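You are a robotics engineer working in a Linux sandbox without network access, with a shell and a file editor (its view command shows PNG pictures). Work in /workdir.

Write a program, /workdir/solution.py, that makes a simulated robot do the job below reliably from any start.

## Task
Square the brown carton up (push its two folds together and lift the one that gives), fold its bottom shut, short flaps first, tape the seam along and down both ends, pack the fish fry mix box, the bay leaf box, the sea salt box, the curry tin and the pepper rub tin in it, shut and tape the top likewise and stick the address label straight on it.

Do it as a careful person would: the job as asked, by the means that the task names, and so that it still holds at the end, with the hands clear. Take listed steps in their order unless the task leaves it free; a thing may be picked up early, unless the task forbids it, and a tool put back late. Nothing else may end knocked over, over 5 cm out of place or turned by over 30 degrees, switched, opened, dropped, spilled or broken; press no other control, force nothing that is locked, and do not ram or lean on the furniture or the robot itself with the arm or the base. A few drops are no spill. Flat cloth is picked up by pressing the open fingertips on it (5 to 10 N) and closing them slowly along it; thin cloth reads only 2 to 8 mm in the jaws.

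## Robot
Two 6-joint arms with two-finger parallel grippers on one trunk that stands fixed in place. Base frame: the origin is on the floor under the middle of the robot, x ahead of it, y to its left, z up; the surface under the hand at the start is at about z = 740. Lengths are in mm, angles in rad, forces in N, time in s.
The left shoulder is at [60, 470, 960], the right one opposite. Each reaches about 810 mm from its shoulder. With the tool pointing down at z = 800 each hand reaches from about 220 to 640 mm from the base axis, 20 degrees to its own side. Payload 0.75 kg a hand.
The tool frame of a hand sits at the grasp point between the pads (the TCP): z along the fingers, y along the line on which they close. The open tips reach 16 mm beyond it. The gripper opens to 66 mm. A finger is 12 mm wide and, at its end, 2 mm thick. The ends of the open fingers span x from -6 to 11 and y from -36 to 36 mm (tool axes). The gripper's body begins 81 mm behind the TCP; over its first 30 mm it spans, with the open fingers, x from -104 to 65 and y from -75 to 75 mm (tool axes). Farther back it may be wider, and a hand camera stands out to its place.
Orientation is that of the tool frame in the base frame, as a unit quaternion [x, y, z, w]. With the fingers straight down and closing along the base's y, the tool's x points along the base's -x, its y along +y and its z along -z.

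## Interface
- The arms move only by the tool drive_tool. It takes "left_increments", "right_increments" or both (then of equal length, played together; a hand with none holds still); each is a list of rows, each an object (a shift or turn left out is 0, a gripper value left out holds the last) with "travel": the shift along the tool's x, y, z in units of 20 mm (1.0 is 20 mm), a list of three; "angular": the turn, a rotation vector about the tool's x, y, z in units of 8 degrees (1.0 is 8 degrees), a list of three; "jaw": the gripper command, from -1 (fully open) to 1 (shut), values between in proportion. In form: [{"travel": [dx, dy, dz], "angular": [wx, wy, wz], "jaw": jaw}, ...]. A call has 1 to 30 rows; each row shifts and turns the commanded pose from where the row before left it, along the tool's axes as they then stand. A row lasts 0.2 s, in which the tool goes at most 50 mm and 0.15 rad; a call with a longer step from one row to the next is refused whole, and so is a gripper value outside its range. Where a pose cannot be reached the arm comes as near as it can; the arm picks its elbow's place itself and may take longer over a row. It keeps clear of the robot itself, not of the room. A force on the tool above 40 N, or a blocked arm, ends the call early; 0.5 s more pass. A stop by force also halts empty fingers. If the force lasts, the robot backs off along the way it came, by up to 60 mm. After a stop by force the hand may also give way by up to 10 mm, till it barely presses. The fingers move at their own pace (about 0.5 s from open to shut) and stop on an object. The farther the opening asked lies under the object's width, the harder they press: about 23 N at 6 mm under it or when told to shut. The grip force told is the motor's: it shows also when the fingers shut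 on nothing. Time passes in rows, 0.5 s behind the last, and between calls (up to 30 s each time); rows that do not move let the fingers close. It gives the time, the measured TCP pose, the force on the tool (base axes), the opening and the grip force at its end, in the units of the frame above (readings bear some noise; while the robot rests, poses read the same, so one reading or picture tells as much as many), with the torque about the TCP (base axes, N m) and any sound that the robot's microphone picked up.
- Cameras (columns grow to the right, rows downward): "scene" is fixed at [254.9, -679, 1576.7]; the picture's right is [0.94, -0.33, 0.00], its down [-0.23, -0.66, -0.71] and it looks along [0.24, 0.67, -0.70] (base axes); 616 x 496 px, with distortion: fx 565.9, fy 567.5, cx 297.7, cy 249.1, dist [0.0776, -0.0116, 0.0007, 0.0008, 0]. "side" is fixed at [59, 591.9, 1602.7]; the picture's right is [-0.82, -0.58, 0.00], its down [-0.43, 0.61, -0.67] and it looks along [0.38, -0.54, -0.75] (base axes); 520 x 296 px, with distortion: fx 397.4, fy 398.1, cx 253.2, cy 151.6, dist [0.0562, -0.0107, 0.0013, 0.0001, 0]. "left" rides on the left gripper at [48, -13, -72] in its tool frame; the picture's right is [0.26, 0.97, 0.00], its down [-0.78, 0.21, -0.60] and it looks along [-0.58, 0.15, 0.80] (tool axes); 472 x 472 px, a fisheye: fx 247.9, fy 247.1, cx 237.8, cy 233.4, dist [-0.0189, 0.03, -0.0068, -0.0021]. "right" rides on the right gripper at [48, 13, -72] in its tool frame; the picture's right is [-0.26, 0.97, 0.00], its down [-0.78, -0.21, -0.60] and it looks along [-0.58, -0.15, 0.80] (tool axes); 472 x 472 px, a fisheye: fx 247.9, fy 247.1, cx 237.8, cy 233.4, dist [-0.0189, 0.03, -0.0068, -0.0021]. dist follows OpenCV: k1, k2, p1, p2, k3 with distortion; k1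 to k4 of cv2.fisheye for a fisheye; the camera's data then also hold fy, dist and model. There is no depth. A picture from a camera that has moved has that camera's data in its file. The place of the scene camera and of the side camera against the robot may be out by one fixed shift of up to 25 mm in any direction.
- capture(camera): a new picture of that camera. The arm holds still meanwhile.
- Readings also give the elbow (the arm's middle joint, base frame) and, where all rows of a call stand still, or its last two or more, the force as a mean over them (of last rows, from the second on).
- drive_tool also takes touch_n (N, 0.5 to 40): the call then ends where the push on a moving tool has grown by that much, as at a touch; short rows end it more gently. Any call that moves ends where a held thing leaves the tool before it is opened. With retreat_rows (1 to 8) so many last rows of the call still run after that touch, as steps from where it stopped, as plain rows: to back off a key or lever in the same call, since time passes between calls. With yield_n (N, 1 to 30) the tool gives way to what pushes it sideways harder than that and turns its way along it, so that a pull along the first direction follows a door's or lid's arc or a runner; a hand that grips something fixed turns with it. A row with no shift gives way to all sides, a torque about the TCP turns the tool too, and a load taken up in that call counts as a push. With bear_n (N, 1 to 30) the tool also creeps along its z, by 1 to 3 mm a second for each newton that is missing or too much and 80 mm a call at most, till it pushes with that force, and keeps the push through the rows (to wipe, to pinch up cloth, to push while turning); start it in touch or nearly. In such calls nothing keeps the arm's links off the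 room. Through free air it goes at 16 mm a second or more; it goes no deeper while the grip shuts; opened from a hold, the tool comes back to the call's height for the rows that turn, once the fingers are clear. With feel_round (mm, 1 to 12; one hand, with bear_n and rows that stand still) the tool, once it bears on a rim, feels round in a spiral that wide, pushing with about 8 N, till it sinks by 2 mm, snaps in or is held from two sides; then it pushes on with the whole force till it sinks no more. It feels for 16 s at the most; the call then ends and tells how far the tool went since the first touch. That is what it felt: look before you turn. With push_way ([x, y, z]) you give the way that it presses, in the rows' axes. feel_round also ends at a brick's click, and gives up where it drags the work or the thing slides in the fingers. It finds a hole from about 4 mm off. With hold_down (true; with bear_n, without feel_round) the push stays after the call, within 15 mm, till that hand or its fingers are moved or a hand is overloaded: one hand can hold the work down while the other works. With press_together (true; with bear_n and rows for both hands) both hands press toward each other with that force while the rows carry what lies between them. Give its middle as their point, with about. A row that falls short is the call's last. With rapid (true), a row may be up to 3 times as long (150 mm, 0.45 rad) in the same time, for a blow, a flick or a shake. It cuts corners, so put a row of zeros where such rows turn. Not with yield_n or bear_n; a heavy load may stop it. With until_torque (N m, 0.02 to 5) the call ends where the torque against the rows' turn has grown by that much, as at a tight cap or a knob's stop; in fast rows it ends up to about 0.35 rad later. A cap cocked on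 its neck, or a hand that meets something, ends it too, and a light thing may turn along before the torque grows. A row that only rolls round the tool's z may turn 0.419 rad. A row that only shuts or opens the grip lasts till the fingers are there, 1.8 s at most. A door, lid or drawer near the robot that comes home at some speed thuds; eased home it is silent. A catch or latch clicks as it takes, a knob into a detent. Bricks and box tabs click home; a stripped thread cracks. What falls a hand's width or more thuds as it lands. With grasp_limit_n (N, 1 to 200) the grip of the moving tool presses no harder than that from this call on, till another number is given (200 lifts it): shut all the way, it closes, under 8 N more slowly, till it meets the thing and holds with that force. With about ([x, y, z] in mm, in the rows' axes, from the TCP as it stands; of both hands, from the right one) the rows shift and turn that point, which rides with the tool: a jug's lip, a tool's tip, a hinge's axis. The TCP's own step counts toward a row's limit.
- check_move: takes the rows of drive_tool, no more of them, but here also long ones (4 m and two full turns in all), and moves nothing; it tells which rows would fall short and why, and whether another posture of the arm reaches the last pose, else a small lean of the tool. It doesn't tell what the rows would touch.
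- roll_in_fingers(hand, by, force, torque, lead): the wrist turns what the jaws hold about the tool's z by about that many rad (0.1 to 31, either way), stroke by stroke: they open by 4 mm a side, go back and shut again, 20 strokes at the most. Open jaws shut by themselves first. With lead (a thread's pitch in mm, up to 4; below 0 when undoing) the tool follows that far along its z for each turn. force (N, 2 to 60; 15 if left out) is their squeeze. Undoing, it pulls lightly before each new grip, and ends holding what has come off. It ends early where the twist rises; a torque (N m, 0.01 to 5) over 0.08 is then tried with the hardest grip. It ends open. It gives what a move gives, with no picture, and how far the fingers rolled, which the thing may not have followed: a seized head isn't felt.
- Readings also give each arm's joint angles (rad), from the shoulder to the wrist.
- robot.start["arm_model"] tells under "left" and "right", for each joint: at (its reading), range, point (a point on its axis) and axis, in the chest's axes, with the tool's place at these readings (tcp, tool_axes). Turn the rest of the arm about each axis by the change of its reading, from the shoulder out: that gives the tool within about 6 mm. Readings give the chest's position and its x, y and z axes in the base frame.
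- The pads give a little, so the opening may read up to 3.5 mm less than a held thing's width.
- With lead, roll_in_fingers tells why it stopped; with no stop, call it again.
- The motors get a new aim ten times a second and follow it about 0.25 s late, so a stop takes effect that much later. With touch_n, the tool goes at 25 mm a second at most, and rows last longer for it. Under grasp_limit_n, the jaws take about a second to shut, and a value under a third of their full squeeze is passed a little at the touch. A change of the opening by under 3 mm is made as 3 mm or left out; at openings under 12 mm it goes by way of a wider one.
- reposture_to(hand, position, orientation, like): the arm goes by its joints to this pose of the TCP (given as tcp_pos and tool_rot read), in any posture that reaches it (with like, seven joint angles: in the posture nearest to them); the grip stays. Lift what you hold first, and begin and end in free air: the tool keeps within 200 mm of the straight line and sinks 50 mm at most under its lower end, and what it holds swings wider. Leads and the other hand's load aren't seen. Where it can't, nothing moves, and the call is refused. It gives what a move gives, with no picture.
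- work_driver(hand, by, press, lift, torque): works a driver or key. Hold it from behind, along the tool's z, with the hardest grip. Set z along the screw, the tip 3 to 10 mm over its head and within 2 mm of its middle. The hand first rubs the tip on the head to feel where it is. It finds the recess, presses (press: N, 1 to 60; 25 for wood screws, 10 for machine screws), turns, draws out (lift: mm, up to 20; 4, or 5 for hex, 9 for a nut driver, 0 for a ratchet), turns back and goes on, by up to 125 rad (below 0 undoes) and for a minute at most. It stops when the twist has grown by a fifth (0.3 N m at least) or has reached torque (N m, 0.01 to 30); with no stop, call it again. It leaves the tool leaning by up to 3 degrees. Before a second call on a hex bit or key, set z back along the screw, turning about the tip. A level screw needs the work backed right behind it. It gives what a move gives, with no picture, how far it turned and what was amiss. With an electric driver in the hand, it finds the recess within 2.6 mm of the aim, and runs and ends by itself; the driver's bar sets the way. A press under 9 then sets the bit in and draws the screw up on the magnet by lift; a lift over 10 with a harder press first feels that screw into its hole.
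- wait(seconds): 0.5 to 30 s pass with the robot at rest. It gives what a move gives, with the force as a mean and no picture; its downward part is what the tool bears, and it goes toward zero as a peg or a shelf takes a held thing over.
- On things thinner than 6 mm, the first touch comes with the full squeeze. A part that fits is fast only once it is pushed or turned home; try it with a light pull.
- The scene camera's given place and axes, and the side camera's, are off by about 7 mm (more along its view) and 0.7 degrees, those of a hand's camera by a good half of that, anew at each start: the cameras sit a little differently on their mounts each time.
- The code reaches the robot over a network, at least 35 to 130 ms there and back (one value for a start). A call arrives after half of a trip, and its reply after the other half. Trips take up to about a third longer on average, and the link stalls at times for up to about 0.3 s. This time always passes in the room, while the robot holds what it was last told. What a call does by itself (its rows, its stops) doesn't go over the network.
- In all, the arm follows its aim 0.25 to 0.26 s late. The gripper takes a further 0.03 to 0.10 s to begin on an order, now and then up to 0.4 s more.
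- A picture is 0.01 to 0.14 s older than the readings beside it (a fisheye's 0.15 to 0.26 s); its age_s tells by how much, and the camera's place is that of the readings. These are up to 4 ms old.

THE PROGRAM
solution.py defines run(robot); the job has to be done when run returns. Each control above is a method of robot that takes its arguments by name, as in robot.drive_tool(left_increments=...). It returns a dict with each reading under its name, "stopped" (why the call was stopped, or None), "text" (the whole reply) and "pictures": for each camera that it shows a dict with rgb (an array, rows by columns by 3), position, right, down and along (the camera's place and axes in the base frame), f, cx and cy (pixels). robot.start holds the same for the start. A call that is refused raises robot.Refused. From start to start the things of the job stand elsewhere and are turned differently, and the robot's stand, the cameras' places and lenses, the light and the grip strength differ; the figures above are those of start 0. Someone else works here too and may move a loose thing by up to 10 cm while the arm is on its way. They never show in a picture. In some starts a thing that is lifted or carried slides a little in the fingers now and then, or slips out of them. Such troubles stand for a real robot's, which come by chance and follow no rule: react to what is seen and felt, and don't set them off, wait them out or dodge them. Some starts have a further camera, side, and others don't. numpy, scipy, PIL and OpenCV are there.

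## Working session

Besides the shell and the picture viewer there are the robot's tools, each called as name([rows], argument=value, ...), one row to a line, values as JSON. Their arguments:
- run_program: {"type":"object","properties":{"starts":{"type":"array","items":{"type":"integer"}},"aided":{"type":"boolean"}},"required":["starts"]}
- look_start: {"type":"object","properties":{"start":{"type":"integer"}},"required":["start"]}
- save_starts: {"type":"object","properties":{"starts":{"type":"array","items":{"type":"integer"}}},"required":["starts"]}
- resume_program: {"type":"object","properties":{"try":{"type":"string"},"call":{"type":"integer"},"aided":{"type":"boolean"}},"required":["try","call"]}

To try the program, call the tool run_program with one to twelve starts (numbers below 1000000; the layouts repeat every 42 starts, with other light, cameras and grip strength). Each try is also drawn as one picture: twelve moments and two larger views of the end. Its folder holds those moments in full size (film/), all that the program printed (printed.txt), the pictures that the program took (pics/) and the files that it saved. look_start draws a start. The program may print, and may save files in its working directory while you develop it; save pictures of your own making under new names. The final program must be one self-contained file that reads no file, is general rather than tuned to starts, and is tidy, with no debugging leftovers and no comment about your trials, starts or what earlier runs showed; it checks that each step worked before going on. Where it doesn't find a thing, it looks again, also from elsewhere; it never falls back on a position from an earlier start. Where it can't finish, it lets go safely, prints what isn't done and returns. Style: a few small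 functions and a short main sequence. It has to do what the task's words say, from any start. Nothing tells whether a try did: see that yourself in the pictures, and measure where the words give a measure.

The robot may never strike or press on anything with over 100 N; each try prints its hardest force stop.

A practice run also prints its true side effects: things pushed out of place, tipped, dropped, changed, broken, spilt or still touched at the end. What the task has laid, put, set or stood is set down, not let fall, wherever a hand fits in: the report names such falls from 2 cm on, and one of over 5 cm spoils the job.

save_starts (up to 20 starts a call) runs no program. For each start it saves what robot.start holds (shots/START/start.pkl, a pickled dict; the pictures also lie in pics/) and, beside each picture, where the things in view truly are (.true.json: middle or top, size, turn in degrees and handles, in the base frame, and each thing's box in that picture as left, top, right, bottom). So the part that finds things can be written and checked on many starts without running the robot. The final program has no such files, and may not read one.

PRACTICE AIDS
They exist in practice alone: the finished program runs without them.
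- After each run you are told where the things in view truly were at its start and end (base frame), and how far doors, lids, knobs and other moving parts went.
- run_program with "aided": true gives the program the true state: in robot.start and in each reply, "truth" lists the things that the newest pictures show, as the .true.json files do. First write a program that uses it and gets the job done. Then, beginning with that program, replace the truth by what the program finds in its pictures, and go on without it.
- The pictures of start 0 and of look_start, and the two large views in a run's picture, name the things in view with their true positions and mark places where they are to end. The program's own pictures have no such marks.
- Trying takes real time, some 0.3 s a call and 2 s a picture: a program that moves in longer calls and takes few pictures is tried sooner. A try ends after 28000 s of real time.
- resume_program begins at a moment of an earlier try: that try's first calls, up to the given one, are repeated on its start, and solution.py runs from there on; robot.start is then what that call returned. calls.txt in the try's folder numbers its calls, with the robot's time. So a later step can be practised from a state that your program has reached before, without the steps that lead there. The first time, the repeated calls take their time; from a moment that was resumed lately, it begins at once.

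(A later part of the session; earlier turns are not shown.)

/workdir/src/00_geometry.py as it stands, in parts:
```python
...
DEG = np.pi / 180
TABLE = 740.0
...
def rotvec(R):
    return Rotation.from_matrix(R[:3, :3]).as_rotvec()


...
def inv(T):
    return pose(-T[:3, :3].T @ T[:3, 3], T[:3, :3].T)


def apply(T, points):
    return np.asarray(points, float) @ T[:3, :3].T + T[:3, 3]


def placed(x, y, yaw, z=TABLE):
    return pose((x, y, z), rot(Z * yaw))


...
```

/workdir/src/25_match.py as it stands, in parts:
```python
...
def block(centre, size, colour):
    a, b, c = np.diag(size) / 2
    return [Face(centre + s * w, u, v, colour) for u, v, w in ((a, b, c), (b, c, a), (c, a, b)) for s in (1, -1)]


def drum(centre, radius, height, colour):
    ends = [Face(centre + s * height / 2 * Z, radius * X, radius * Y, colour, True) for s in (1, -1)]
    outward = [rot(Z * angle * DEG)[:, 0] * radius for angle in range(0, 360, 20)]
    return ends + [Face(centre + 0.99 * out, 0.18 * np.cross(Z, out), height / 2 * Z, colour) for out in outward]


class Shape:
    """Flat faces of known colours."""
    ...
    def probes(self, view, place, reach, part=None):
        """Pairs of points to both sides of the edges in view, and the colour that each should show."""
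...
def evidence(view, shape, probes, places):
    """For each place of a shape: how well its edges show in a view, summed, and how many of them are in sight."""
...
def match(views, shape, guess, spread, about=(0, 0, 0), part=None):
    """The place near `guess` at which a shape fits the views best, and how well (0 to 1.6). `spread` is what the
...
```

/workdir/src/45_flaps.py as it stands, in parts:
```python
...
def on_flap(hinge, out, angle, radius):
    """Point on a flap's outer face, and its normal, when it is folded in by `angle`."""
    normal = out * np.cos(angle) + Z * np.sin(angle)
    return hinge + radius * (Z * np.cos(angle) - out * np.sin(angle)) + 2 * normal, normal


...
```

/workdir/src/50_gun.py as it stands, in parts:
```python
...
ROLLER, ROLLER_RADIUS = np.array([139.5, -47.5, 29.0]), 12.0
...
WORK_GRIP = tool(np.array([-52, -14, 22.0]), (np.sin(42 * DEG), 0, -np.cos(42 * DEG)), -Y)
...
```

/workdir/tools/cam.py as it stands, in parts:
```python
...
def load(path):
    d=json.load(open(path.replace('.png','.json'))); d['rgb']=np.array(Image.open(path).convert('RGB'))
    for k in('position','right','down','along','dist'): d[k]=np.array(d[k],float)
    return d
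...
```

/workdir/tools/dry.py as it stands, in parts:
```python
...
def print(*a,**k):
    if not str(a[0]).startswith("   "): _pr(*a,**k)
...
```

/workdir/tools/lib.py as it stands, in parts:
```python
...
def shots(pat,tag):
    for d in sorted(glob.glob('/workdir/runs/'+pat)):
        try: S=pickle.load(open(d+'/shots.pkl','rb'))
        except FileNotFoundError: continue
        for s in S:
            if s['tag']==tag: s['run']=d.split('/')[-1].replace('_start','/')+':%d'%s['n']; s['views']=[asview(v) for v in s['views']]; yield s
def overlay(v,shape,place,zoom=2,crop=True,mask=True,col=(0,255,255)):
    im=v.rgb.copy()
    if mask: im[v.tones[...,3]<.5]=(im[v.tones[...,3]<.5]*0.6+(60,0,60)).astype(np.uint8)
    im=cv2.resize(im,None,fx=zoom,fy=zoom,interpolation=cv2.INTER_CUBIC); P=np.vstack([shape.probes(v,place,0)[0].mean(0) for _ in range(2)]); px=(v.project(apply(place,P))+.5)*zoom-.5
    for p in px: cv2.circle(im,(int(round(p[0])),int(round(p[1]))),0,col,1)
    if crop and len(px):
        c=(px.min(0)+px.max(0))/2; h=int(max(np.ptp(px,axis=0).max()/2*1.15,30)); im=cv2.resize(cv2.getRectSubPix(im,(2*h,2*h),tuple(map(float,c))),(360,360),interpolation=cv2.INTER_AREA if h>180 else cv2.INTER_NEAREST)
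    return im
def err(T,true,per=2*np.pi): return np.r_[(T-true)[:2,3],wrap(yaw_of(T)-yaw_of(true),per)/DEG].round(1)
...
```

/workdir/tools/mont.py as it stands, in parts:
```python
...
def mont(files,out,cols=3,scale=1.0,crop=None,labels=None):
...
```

```bash
cd /workdir && nproc && cat > tools/ls_shots.py <<'E'
from lib import *
import collections
c=collections.defaultdict(list)
for d in sorted(glob.glob('/workdir/runs/08*')):
    try: S=pickle.load(open(d+'/shots.pkl','rb'))
    except FileNotFoundError: continue
    print(d.split('/')[-1],collections.Counter(s['tag'] for s in S))
E
cd tools && python3 ls_shots.py; cat mont.py | head -30; ls ../shots/0 ../shots/0/pics; python3 -c "
import json;d=json.load(open('/workdir/shots/0/pics/000_scene.true.json'));
for t in d: print(t)" | cut -c1-330
```

```text
2
080_start54 Counter({'gun': 2, 'flat': 1, 'box': 1})
080_start68 Counter({'gun': 2, 'box': 2, 'flat': 1})
080_start71 Counter({'gun': 2, 'flat': 1, 'box': 1})
080_start77 Counter({'gun': 2, 'flat': 1, 'box': 1})
080_start80 Counter({'gun': 2, 'flat': 1, 'box': 1})
081_start54 Counter({'gun': 2, 'box': 2, 'flat': 1})
081_start71 Counter({'box': 8, 'held': 7, 'gun': 4, 'flat': 1})
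081_start77 Counter({'box': 5, 'held': 5, 'gun': 3, 'flat': 1})
082_start71 Counter({'box': 1, 'items': 1, 'item': 1})
083_start71 Counter({'helditem': 12, 'item': 4, 'items': 1})
import sys
from PIL import Image, ImageDraw
def mont(files,out,cols=3,scale=1.0,crop=None,labels=None):
    ims=[Image.open(f).convert('RGB') if isinstance(f,str) else Image.fromarray(f) for f in files]
    if crop: ims=[i.crop(crop) for i in ims]
    ims=[i.resize((int(i.width*scale),int(i.height*scale)),Image.LANCZOS) for i in ims]
    w=max(i.width for i in ims);h=max(i.height for i in ims)
    rows=(len(ims)+cols-1)//cols
    M=Image.new('RGB',(w*min(cols,len(ims)),h*rows))
    d=ImageDraw.Draw(M)
    for k,i in enumerate(ims):
        M.paste(i,((k%cols)*w,(k//cols)*h))
        t=labels[k] if labels else (files[k][-28:] if isinstance(files[k],str) else str(k))
        d.text(((k%cols)*w+3,(k//cols)*h+3),t,fill=(255,255,0))
    M.save(out)
if __name__=='__main__':
    out=sys.argv[1];cols=int(sys.argv[2]);scale=float(sys.argv[3])
    a=sys.argv[4:];crop=None
    if a[0].startswith('crop='): crop=tuple(map(int,a[0][5:].split(',')));a=a[1:]
    mont(a,out,cols,scale,crop)
../shots/0:
pics
start.pkl

../shots/0/pics:
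000_left.json
000_left.png
000_left.true.json
000_right.json
000_right.png
000_right.true.json
000_scene.json
000_scene.png
000_scene.true.json
000_side.json
000_side.png
000_side.true.json
time_s
things
```

View /workdir/start0/pics/000_scene.png

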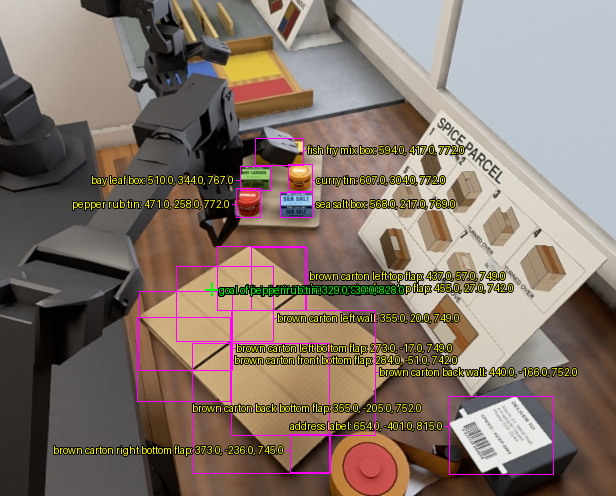

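```bash
cd /workdir/tools && cat > t_a.py <<'E'
from lib import *
S=list(shots('081_start71','box'))
ims=[];L=[]
for s in S:
    for v in s['views']: ims.append(v.rgb); L.append(s['run'])
    print(s['run'],{''.join(w[0] for w in n.split()[2:]):round(t['now']) for n,t in s['truth'].items() if 'now' in t and n.startswith('brown')})
mont(ims,'/tmp/a.png',5,0.66,labels=L)
E
python3 t_a.py
```

```text
081/71:81 {'lbf': 5, 'rbf': 0, 'fbf': 0, 'rw': 93, 'lw': 93, 'bbf': -1, 'rtf': -1, 'ltf': 0}
081/71:88 {'lbf': 37, 'rbf': 39, 'fbf': 0, 'lw': 90, 'rw': 90, 'bbf': -1, 'ltf': 0, 'rtf': -1}
081/71:102 {'lbf': 86, 'rbf': 88, 'fbf': 50, 'lw': 91, 'rw': 91, 'bbf': 29, 'ltf': 0, 'rtf': -1}
081/71:111 {'fbf': 48, 'lbf': 86, 'bbf': 29, 'lw': 91, 'rbf': 88, 'bw': 89, 'rw': 91, 'ltf': 0}
081/71:118 {'lbf': 90, 'lw': 91, 'fbf': 90, 'bbf': 90, 'bw': 89, 'rbf': 90, 'ltf': 0, 'ftf': -2}
081/71:183 {'lbf': 90, 'lw': 91, 'bbf': 90, 'fbf': 90, 'rbf': 90, 'bw': 89, 'rw': 91, 'ltf': 0}
081/71:193 {'rtf': -1, 'ltf': 0, 'btf': 0, 'rw': 90, 'ftf': 0, 'lw': 90, 'bw': 90, 'rbf': 90}
081/71:202 {'ltf': 0, 'rtf': -1, 'btf': 0, 'lw': 90, 'rw': 90, 'ftf': 0, 'bw': 90, 'lbf': 90}
```

View /tmp/a.png

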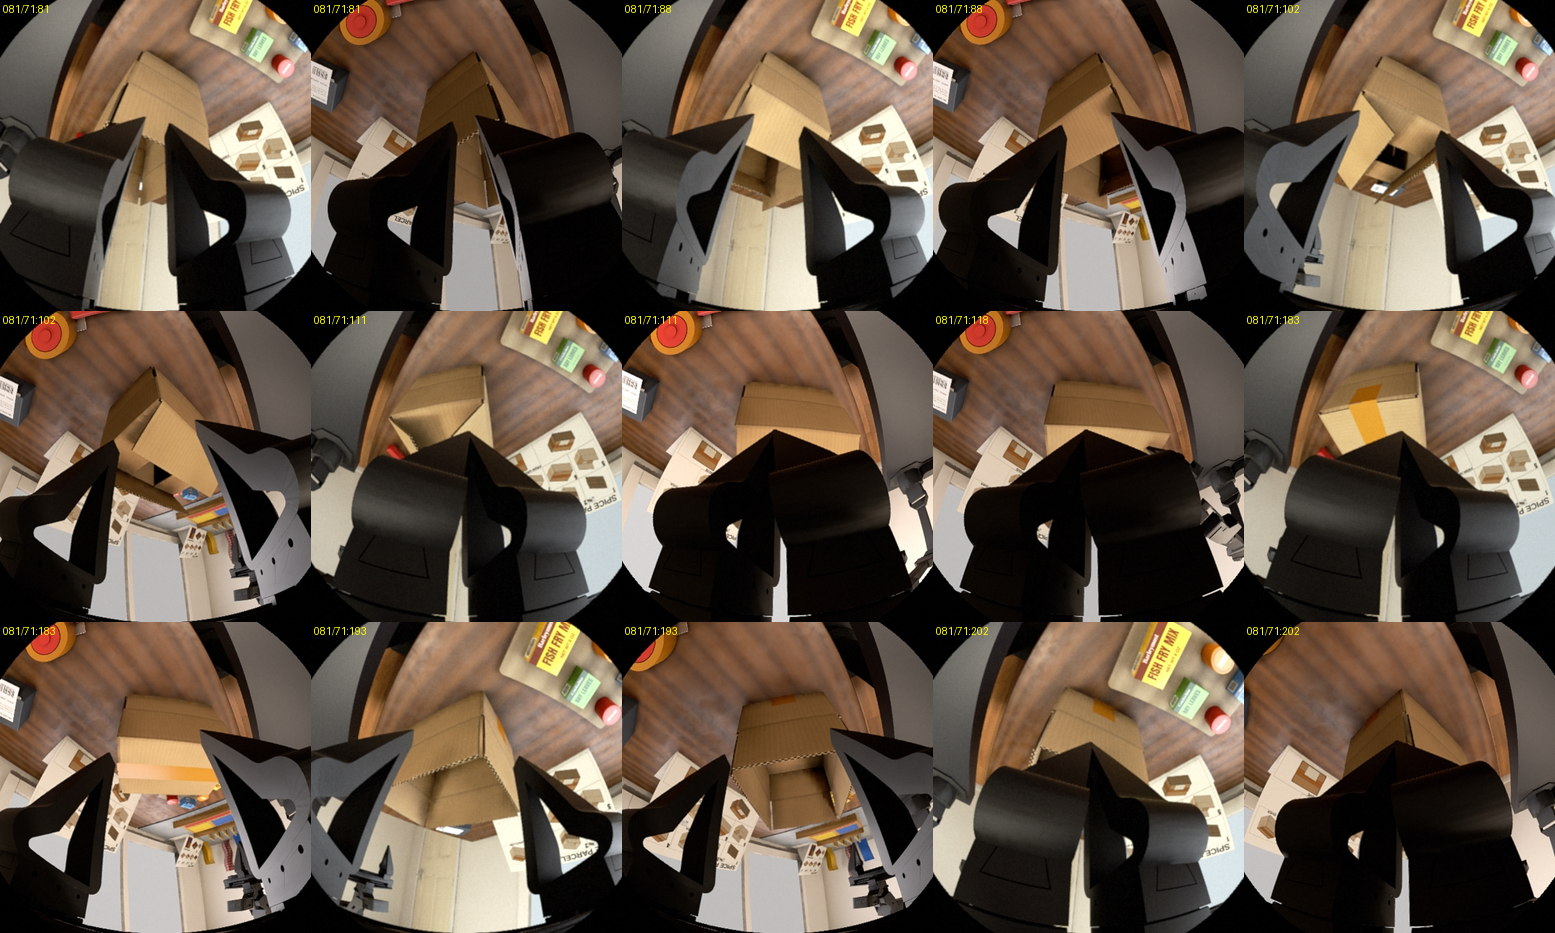

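```bash
cd /workdir/tools && cat > t_a.py <<'E'
from lib import *
ims=[];L=[]
GUN=Shape(drum((32,10.5,29),52,48,ORANGE)+drum((32,10.5,29),33,54,RED)+block((-94,-16,29),(118,24,30),RED)+drum((139.5,-47.5,29),12,54,RED))
for s in list(shots('081_start71','gun')):
    t=s['truth']['red tape gun']; G=placed(*t['centre'][:2],t['yaw']*DEG); v=s['views'][0]
    ims.append(cv2.resize(overlay(v,GUN,G,3,crop=False)[:800,200:1200],None,fx=.7,fy=.7,interpolation=cv2.INTER_AREA)); L.append(s['run'])
for s in list(shots('081_start71','held'))[:2]:
    v=s['views'][0]; G=s['tool']@inv(s['true'])
    ims.append(cv2.resize(overlay(v,GUN,G,3,crop=False)[:1000,:1250],None,fx=.56,fy=.56,interpolation=cv2.INTER_AREA)); L.append(s['run'])
mont(ims,'/tmp/a.png',3,0.75,labels=L)
E
python3 t_a.py
```

```text
Traceback (most recent call last):
  File "/workdir/tools/t_a.py", line 5, in <module>
    t=s['truth']['red tape gun']; G=placed(*t['centre'][:2],t['yaw']*DEG); v=s['views'][0]
      ~~~~~~~~~~^^^^^^^^^^^^^^^^
KeyError: 'red tape gun'
```

View /tmp/a.png

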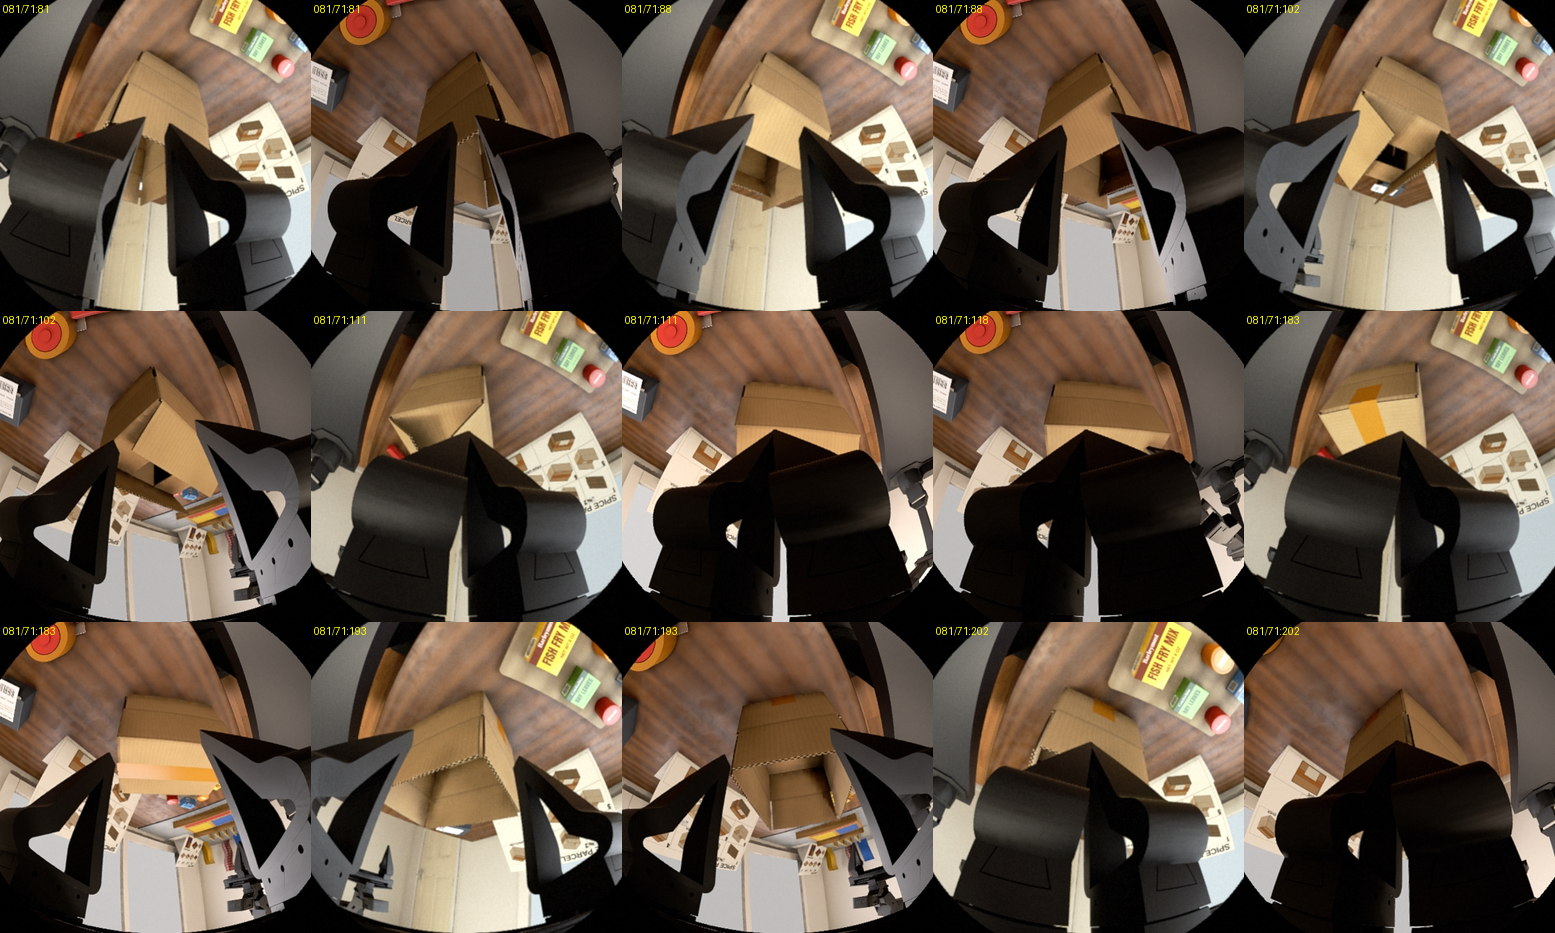

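```bash
cd /workdir/tools && sed -i "s/for s in list(shots('081_start71','gun')):/for s in [s for s in shots('081_start7*','gun') if 'red tape gun' in s['truth']][:4]:/" t_a.py && python3 t_a.py && echo ok
```

```text
ok
```

View /tmp/a.png

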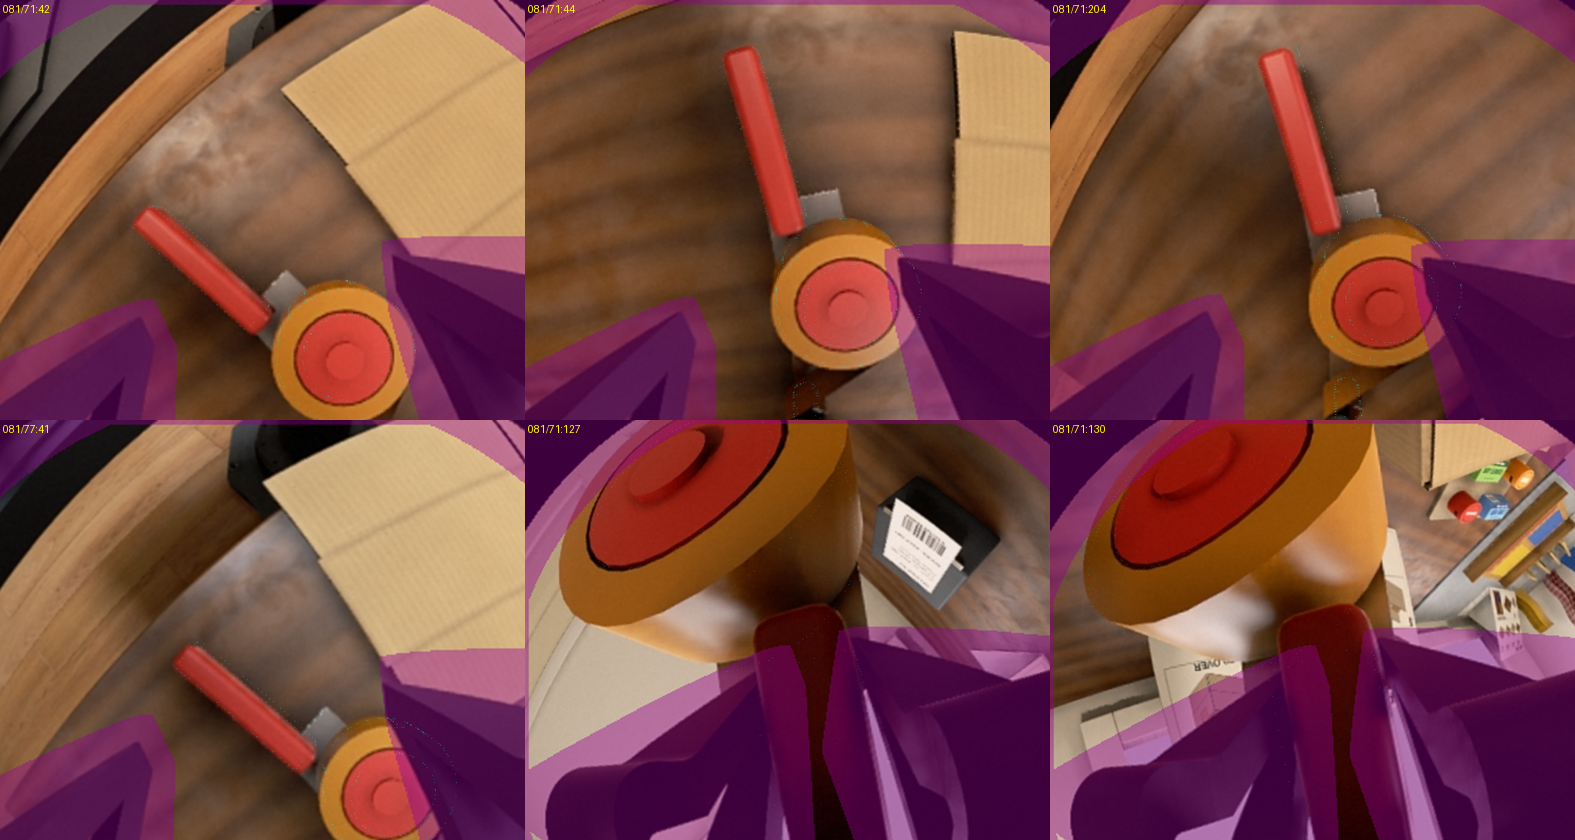

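```bash
cd /workdir/tools && python3 - <<'E'
s=open('lib.py').read()
s=s.replace("for p in px: cv2.circle(im,(int(round(p[0])),int(round(p[1]))),0,col,1)","for p in px: cv2.circle(im,(int(round(p[0])),int(round(p[1]))),1,col,-1)")
open('lib.py','w').write(s)
E
cat > t_a.py <<'E'
from lib import *
import time
def gun(r=52,top=53,hr=35,ht=54,hx0=-153,hx1=-35,hy=-16,hw=24,hh=30,rx=32,ry=10.5):
    return Shape(drum((rx,ry,(top+5)/2),r,top-5,ORANGE)+[Face(np.array([rx,ry,ht]),hr*X,hr*Y,RED,True)]+block(((hx0+hx1)/2,hy,29),(hx1-hx0,hw,hh),RED))
GUN=gun()
ims=[];L=[]
for s in [s for s in shots('08[01]*','gun')]:
    t=s['truth'].get('red tape gun'); G=placed(*t['centre'][:2],t['yaw']*DEG) if t else s['guess']; v=s['views'][0]
    t0=time.time(); T,q=match([v],GUN,G@placed(10,-10,.1,0),np.array([20,20,0,0,0,10.])); print(s['run'],err(T,G),round(q,2),round(time.time()-t0,2))
    ims.append(overlay(v,GUN,T,3)); L.append(s['run'])
mont(ims[::2][:8]+ims[-4:],'/tmp/a.png',4,1,labels=L[::2][:8]+L[-4:])
E
python3 t_a.py
```

```text
080/54:42 [-0.4 -8.  -0.9] 0.9 0.6
080/54:44 [ 2.9 -5.2 -0.5] 0.88 0.48
080/68:41 [ 5.8 -1.3  2.7] 0.96 0.53
080/68:43 [ 6.9 -0.9  1. ] 0.88 0.64
080/71:42 [-2.5 -1.8 -0.1] 0.84 0.71
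080/71:44 [-1.8 -1.6 -0.8] 0.97 0.58
080/77:41 [-1.3 -4.2 -1. ] 0.82 0.55
080/77:43 [-0.7 -2.6 -0.7] 0.97 0.55
080/80:42 [ 0.1 -2.5  0.5] 0.91 0.7
080/80:44 [ 1.3 -1.5  0.1] 0.91 0.66
081/54:42 [-0.4 -7.7 -1.2] 0.94 0.51
081/54:44 [ 3.6 -4.5 -0.7] 0.9 0.59
081/71:42 [-2.1 -1.  -0.1] 0.8 0.59
081/71:44 [-0.8 -1.9 -1.1] 0.97 0.41
081/71:120 [-2.4  9.3  0.7] 0.9 0.43
081/71:204 [-2.5 -5.8 -1.6] 0.97 0.42
081/77:41 [-3.2 -4.3 -0.5] 0.88 0.42
081/77:43 [ 0.6 -3.7 -0.8] 0.95 0.69
081/77:122 [1.5 8.5 0.2] 0.98 0.59
```

View /tmp/a.png

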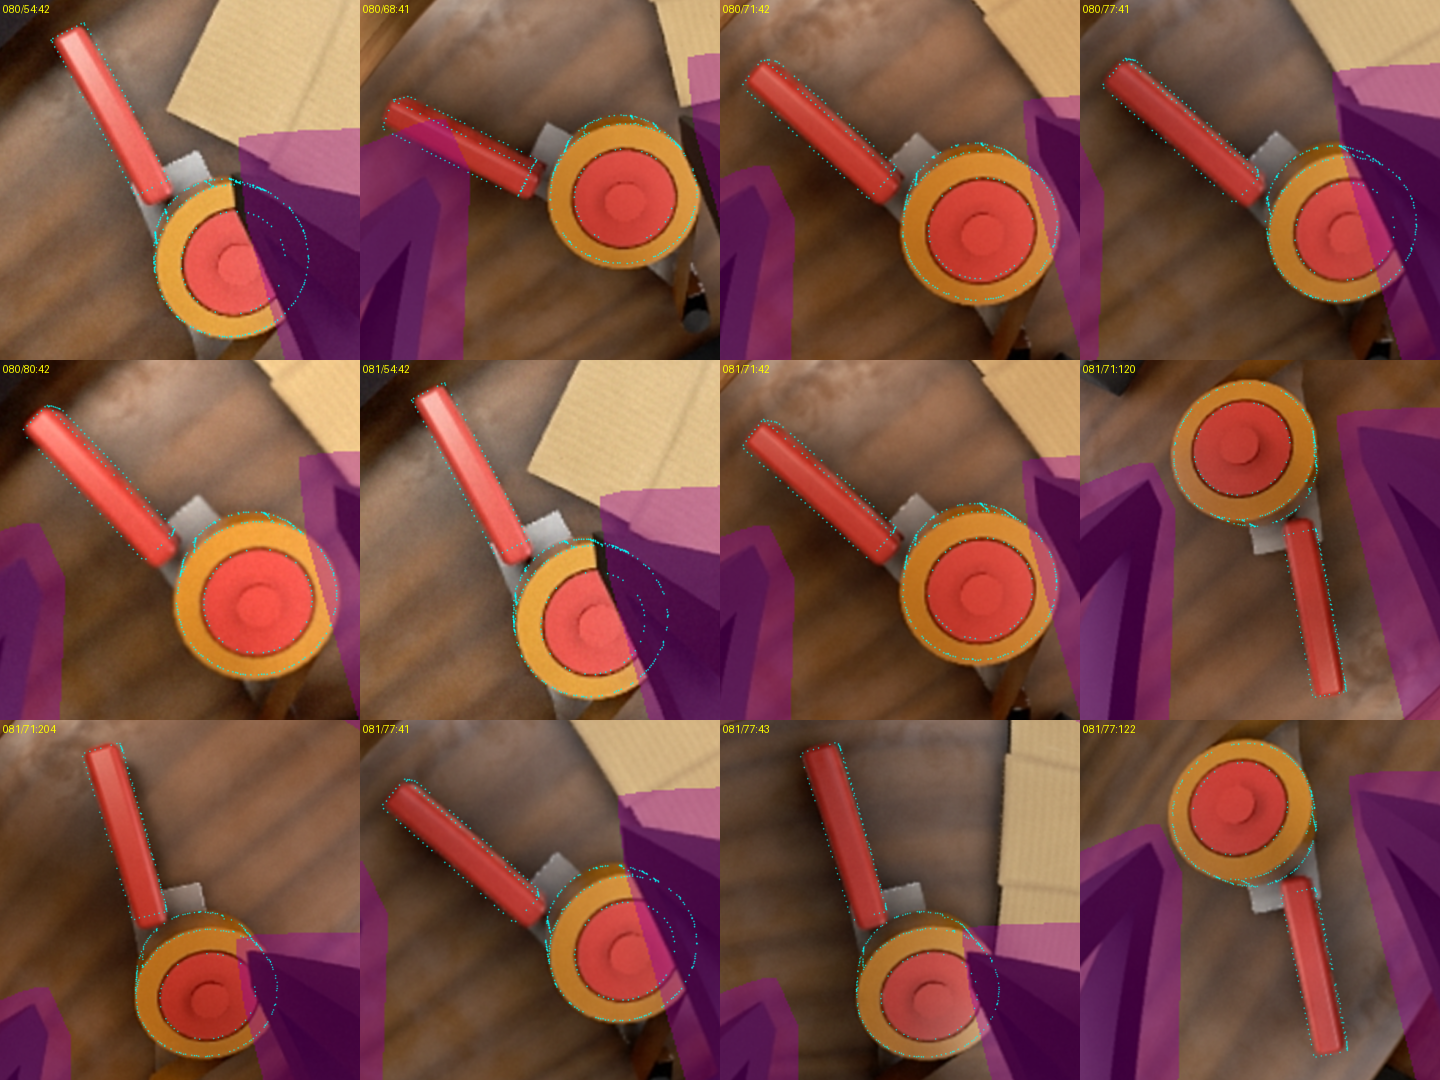

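```bash
cd /workdir/tools && cat > t_b.py <<'E'
from lib import *
D=dict(r=52,top=55,bot=5,hr=35.5,ht=56,hx0=-153,hx1=-29,hy=-16.5,hw=22,hh=28,hz=29,rx=32,ry=10.5)
def gun(r,top,bot,hr,ht,hx0,hx1,hy,hw,hh,hz,rx,ry):
    return Shape(drum((rx,ry,(top+bot)/2),r,top-bot,ORANGE)+[Face(np.array([rx,ry,ht]),hr*X,hr*Y,RED,True)]+block(((hx0+hx1)/2,hy,hz),(hx1-hx0,hw,hh),RED))
V=[]
for s in [s for s in shots('081*','gun')]+list(shots('080_start[68]*','gun')):
    t=s['truth'].get('red tape gun'); G=placed(*t['centre'][:2],t['yaw']*DEG) if t else s['guess']; V.append([s['views'][0],G,np.array([5,5,0,0,0,2.]),s])
for s in list(shots('081*','held'))[::2]: V.append([s['views'][0],s['tool']@inv(s['true']),np.array([3,2,3,2,2,2.]),s])
def score(S,v,T):
    p=S.probes(v,T,1.5); a,b=evidence(v,S,p,T[None]); return a[0]/max(b[0],30)
for it in range(5):
    S=gun(**D); Q=[]
    for w in V: w[1],q=match([w[0]],S,w[1],w[2],np.array([-52,-14,22.])); Q.append(q)
    print(np.round(Q,2))
    for k in ('r','top','bot','hr','ht','hx1','hw','hh','hz','rx','ry'):
        ds=np.array([-1.6,-.8,0,.8,1.6]); sc=[np.mean([score(S,w[0],w[1]) for w in V for _ in range(2)]) for d in ds for S in[gun(**{**D,k:D[k]+d})]]
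        c=np.polyfit(ds,sc,2); D[k]=round(float(D[k]+(np.clip(-c[1]/2/c[0],-1.5,1.5) if c[0]<-1e-4 else np.sign(c[1])*.7)),1)
    print(D,flush=True)
S=gun(**D); ims=[]
for w in V[-6:]:
    H=inv(w[1])@w[3]['tool']; d=w[3]['true']@inv(H); print(w[3]['run'],apply(d,ROLLER)-ROLLER if 0 else apply(inv(w[3]['tool']@inv(w[3]['true']))@w[1],ROLLER)-ROLLER,rotvec(d)/DEG, 'vs nominal',rotvec(WORK_GRIP@inv(H))/DEG)
    ims.append(overlay(w[0],S,w[1],2,crop=False)[:600,:750])
mont(ims,'/tmp/a.png',3,.7)
E
time python3 t_b.py
```

```text
[0.93 0.97 0.92 0.99 0.99 0.96 0.83 0.93 1.03 1.03 0.94 0.95 0.96 0.55 0.59 0.56 0.63 0.55 0.54]
{'r': 52.6, 'top': 54.9, 'bot': 5.7, 'hr': 36.0, 'ht': 56.2, 'hx0': -153, 'hx1': -28.3, 'hy': -16.5, 'hw': 22.8, 'hh': 28.7, 'hz': 29.7, 'rx': 32.5, 'ry': 10.5}
[0.94 1.01 0.95 1.06 1.07 1.07 0.92 0.97 1.09 1.04 0.91 1.02 1.02 0.51 0.57 0.57 0.58 0.59 0.65]
{'r': 53.0, 'top': 54.8, 'bot': 5.0, 'hr': 36.0, 'ht': 56.4, 'hx0': -153, 'hx1': -26.8, 'hy': -16.5, 'hw': 23.0, 'hh': 29.1, 'hz': 29.0, 'rx': 32.8, 'ry': 10.3}
[0.91 1.   0.96 1.02 1.08 1.05 0.96 1.11 1.13 1.08 0.93 0.98 1.07 0.54 0.48 0.65 0.61 0.53 0.59]
{'r': 53.5, 'top': 54.7, 'bot': 5.4, 'hr': 36.1, 'ht': 56.3, 'hx0': -153, 'hx1': -25.3, 'hy': -16.5, 'hw': 23.1, 'hh': 29.1, 'hz': 28.8, 'rx': 33.1, 'ry': 10.2}
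[0.91 1.05 1.07 1.1  1.08 1.05 0.91 1.06 1.17 1.14 0.96 0.96 1.06 0.56 0.55 0.77 0.57 0.49 0.56]
{'r': 53.7, 'top': 54.9, 'bot': 6.9, 'hr': 36.3, 'ht': 56.4, 'hx0': -153, 'hx1': -26.8, 'hy': -16.5, 'hw': 23.3, 'hh': 29.8, 'hz': 28.5, 'rx': 33.1, 'ry': 10.1}
[0.97 1.05 1.06 1.07 1.15 1.   0.95 1.08 1.22 1.13 1.01 0.98 1.09 0.5  0.53 0.67 0.57 0.6  0.58]
{'r': 53.9, 'top': 54.8, 'bot': 7.6, 'hr': 36.4, 'ht': 56.6, 'hx0': -153, 'hx1': -26.1, 'hy': -16.5, 'hw': 23.3, 'hh': 31.3, 'hz': 27.8, 'rx': 33.3, 'ry': 10.0}
081/71:127 [ 3.07 -1.97  4.76] [ 1.26 -2.95 -1.04] vs nominal [ 0.92 -3.35 -0.33]
081/71:134 [ 1.16 -2.43  6.86] [ 0.62 -3.26 -0.66] vs nominal [ 0.35 -3.96  0.61]
081/71:161 [ 0.77 -2.27 -0.85] [ 1.22 -2.74 -1.11] vs nominal [ 0.6  -1.84 -0.83]
081/71:175 [ 2.55 -2.14  2.03] [ 2.27 -1.95 -1.08] vs nominal [ 1.65 -1.15 -1.36]
081/77:132 [ 0.94 -5.26  2.6 ] [ 2.92 -3.25 -1.75] vs nominal [ 2.56 -1.52 -1.13]
081/77:141 [ 2.95 -1.17 -4.63] [ 2.66 -0.4  -0.53] vs nominal [2.09 2.57 0.62]
real	2m18.557s
user	2m16.643s
sys	0m6.236s
```

View /tmp/a.png

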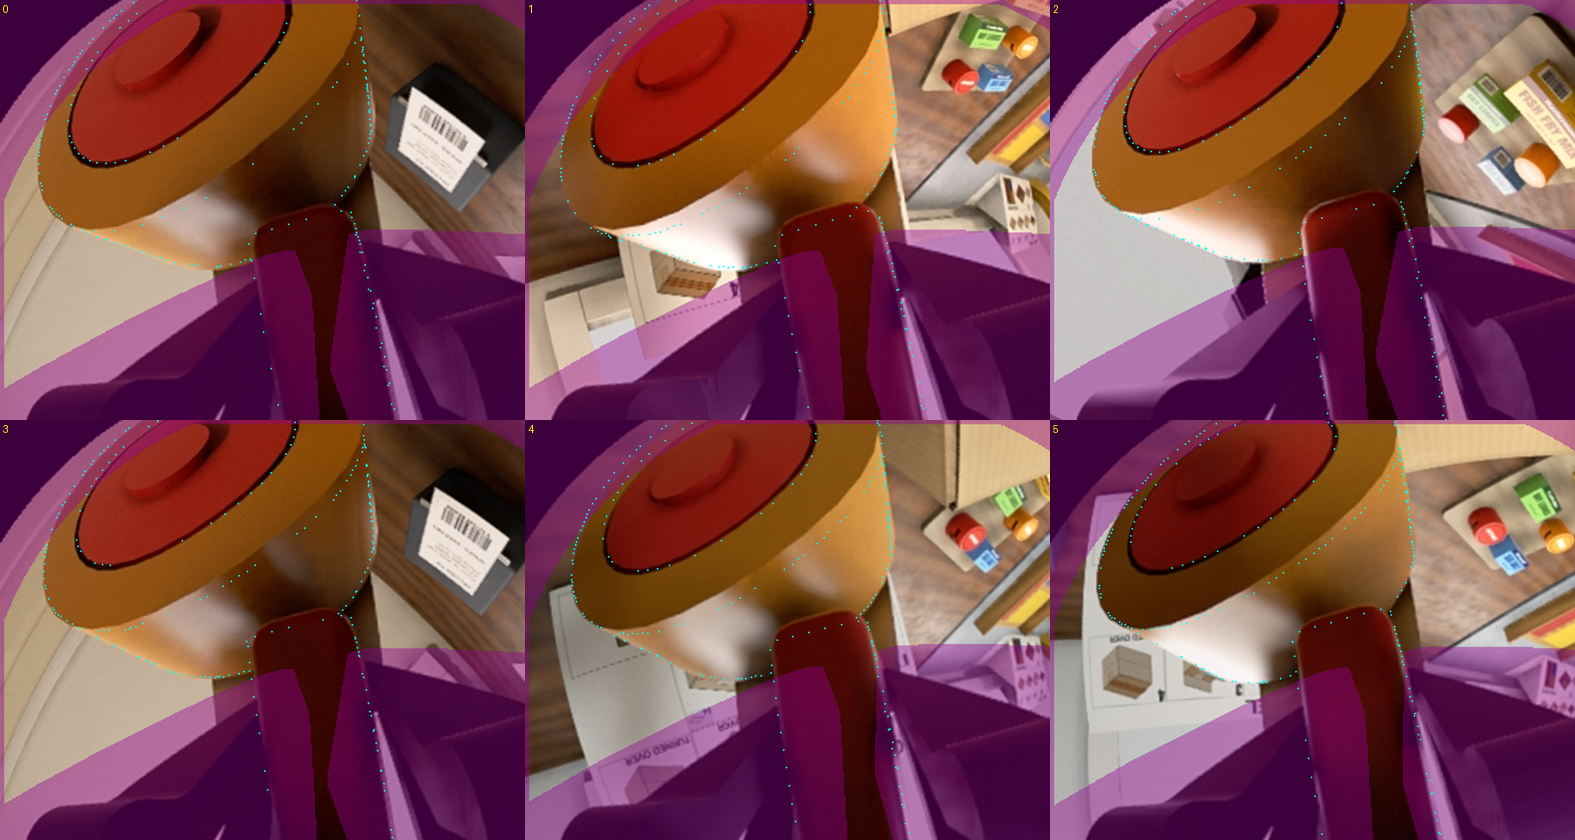

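```bash
cd /workdir/tools && cat > t_c.py <<'E'
from lib import *
import time
def box_shape(box, short, long):
    walls, flaps, foot = [], [], TABLE - box[2, 3]
    for out, half, width, hinge, angle in [(s * X, 124, 89, 46.5, short) for s in (1, -1)] + [(s * Y, 89, 124, 50.5, long) for s in (1, -1)]:
        along = np.cross(Z, out)
        middle, normal = on_flap((half - 2) * out + hinge * Z, out, angle * DEG, 42.5)
        walls.append(Face(half * out + (hinge + foot) / 2 * Z, width * along, (hinge - foot) / 2 * Z, CARD))
        flaps.append(Face(middle, (width - 3) * along, 42.5 * np.cross(normal, along), CARD))
    return Shape(walls + flaps)
ims=[];L=[]
for s in shots('08*','box'):
    T=s['truth']; up='bottom' if s['guess'][2,3]>830 else 'top'
    a=[T.get(f'brown carton {w} {up} flap',{}).get('now',np.nan) for w in('left','right','front','back')]
    sh=min((0,38,87),key=lambda x:abs(x-np.nanmean(a[:2]))); lg=0 if sh<80 else 90 if np.nanmean(a[2:])>80 else 42
    S=box_shape(s['guess'],sh,lg); o=[]
    for part in(None,[0,1,2,3]):
        t0=time.time(); B,q=match(s['views'],S,s['true']@placed(*RANDOM.normal(size=2)*12,RANDOM.normal()*.1,0),np.array([20,20,0,0,0,8.]),part=part); o+=[err(B,s['true']),round(q,2)]
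    print(s['run'],np.round(a),*o,round(time.time()-t0,1))
    if '081/71' in s['run']: ims+=[overlay(v,S,B) for v in s['views'][-1:]]
mont(ims,'/tmp/a.png',4,1)
GUN=Shape(drum((33,10,30),54,48,ORANGE)+[Face(np.array([33,10,55.5]),36.5*X,36.5*Y,RED,True)]+block((-90,-16.5,29),(127,23,30),RED))
for s in shots('081*','held'):
    v=s['views'][0]; G0=s['tool']@inv(s['true']); o=[]
    for _ in range(3):
        G,q=match([v],GUN,s['tool']@inv(WORK_GRIP),np.array([7,1.5,7,2,4,2.]),np.array([-52,-14,22.])); o+=[(apply(inv(G0)@G,ROLLER)-ROLLER).round(),round(q,2)]
    print(s['run'],*o)
E
time python3 t_c.py
```

```text
080/54:88 [-2. nan -4.  0.] [ 31.5 -28.1   2.4] 0.09 [ 44.7 -16.7  -2.4] 0.12 1.3
080/68:90 [ 0. -0.  0.  0.] [ 0.2 -2.5  0.5] 0.52 [-0. -2.  0.] 0.5 0.8
080/68:97 [37. 39.  0.  0.] [2.2 4.8 0.1] 0.4 [2.6 5.1 0.3] 0.46 0.9
080/71:89 [-0. nan -2.  0.] [58.9  1.5  4.4] 0.1 [-25.5  18.2  21.8] 0.21 1.1
080/77:87 [ 0. nan -1.  0.] [ 8.2 -9.4  5.2] 0.07 [-23.1  19.2 -10. ] 0.09 1.3
080/80:91 [-4. nan -3.  0.] [ 70.5 -18.9  -7.7] 0.11 [-32.9  19.2  23.7] 0.21 1.4
081/54:81 [ 4.  0.  0. -1.] [ 0.8 -5.5 -0.4] 0.43 [ 0.4 -5.9  0.2] 0.55 1.2
081/54:88 [40. 38.  0. -1.] [ 0.2 -6.  -0.9] 0.39 [ 1.1 -7.4 -0.6] 0.54 1.2
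081/71:81 [ 5. -0. -0. -1.] [ 2.1 -0.3 -0.6] 0.32 [ 1.2 -0.2 -0.2] 0.43 1.0
081/71:88 [37. 39. -0. -1.] [ 2.2 -1.3 -0.8] 0.36 [ 3.2 -2.2 -1.7] 0.43 1.2
081/71:102 [86. 88. 50. 29.] [ 1.8  0.4 -0.4] 0.41 [ 0.6 -0.9 -1.1] 0.52 0.9
081/71:111 [86. 88. 48. 29.] [ 1.7  0.5 -1.8] 0.38 [ 1.5  0.4 -1.8] 0.53 0.7
081/71:118 [90. 90. 90. 90.] [ 2.1  1.1 -3.3] 0.43 [ 2.3  1.4 -3.3] 0.51 0.6
081/71:183 [90. 90. 90. 90.] [ 1.3 -0.6 -1.9] 0.46 [ 2.1  0.1 -1.5] 0.59 1.2
081/71:193 [ 0. -1. -0.  0.] [-1.7  1.2 -1.7] 0.58 [ 1.7  2.1 -0.2] 0.55 0.8
081/71:202 [ 0. -1. -0.  0.] [ 0.6 -1.  -1.5] 0.28 [ 1.8 -2.9 -0.7] 0.44 1.1
081/77:83 [ 4. -0.  0. -1.] [ 4.2 -3.  -1.6] 0.32 [ 4.2 -3.7 -1.9] 0.49 1.1
081/77:90 [37. 40.  0. -1.] [ 2.8  1.7 -0.8] 0.4 [ 3.3  1.2 -1.8] 0.44 1.0
081/77:104 [87. 88. 50. 29.] [ 1.2  1.1 -0.7] 0.4 [ 1.1 -1.1 -0.8] 0.52 1.0
081/77:113 [86. 88. 49. 29.] [ 3.3  0.9 -1.8] 0.31 [ 4.   1.1 -1.9] 0.53 1.1
081/77:120 [90. 90. 90. 90.] [ 3.4  1.5 -3.9] 0.4 [ 2.8 -0.1 -4.7] 0.64 0.5
082/71:211 [ 0. -1. -0.  0.] [ 1.6 -2.3 -1.6] 0.31 [ 1.8 -2.4 -1.3] 0.45 1.0
081/71:127 [ 4. -1.  4.] 0.56 [ 4. -1.  5.] 0.55 [ 4. -1.  4.] 0.54
081/71:130 [ 2. -5. 12.] 0.6 [ 2. -5. 10.] 0.58 [ 2. -5. 11.] 0.61
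081/71:134 [ 2. -2.  9.] 0.59 [ 2. -2.  7.] 0.64 [ 2. -2.  7.] 0.55
081/71:139 [ 3. -3.  3.] 0.59 [ 3. -3.  6.] 0.53 [ 2. -3.  5.] 0.57
081/71:161 [ 2. -2.  1.] 0.64 [ 2. -1. -0.] 0.61 [ 1. -2.  0.] 0.63
081/71:165 [ 1. -4.  0.] 0.7 [ 1. -4.  0.] 0.72 [ 1. -4.  0.] 0.7
081/71:175 [ 4. -0.  2.] 0.56 [ 4. -1.  3.] 0.53 [ 3. -2.  4.] 0.56
081/77:129 [ 2. -4.  5.] 0.61 [ 2. -4.  4.] 0.62 [ 2. -4.  4.] 0.57
081/77:132 [ 2. -6.  5.] 0.5 [ 1. -5. -2.] 0.56 [ 2. -4.  0.] 0.56
081/77:136 [ 3. -1. -2.] 0.54 [ 3. -1. -2.] 0.55 [ 3. -1. -1.] 0.48
081/77:141 [ 4.  1. -2.] 0.56 [ 5.  3. -5.] 0.54 [ 5.  3. -4.] 0.54
081/77:161 [  4.   4. -10.] 0.68 [ 2.  1. -8.] 0.56 [ 3.  4. -9.] 0.67
real	1m14.149s
user	1m13.588s
sys	0m6.774s
```

```bash
cd /workdir/tools && cat > t_a.py <<'E'
from lib import *
ims=[];L=[]
for tag,k in(('items',slice(0,1)),('item',slice(0,4)),('helditem',slice(0,12,4))):
    for s in list(shots('083*',tag))[k]: ims.append(s['views'][0].rgb); L.append(s['run']+tag)
mont(ims,'/tmp/a.png',4,.85,labels=L)
s=next(shots('083*','items'))
for n,t in s['truth'].items():
    if 'carton' not in n: print(n,{k:v for k,v in t.items() if k in('centre','size','yaw','tilt')})
E
python3 t_a.py
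```

```text
fish fry mix box {'centre': [390.2, 235.6, 772.0], 'size': [115.0, 55.0, 40.0], 'yaw': 113.0, 'tilt': 0}
bay leaf box {'centre': [501.2, 223.6, 767.0], 'size': [70.0, 50.0, 30.0], 'yaw': 113.0, 'tilt': 0}
sea salt box {'centre': [555.2, 353.6, 769.0], 'size': [70.0, 45.0, 35.0], 'yaw': 113.0, 'tilt': 0}
curry tin {'centre': [465.2, 322.6, 772.0], 'size': [53.0, 53.0, 40.0], 'yaw': 110.0, 'tilt': 0}
pepper rub tin {'centre': [591.2, 254.6, 772.0], 'size': [53.0, 53.0, 40.0], 'yaw': 110.0, 'tilt': 0}
address label {'centre': [657.2, -474.4, 815.0], 'size': [76.0, 114.0, 0.0], 'yaw': -76.0, 'tilt': 0}
seasoning board {'centre': [479.2, 268.6, 746.0], 'size': [210.0, 300.0, 12.0], 'yaw': 110.0, 'tilt': 0}
```

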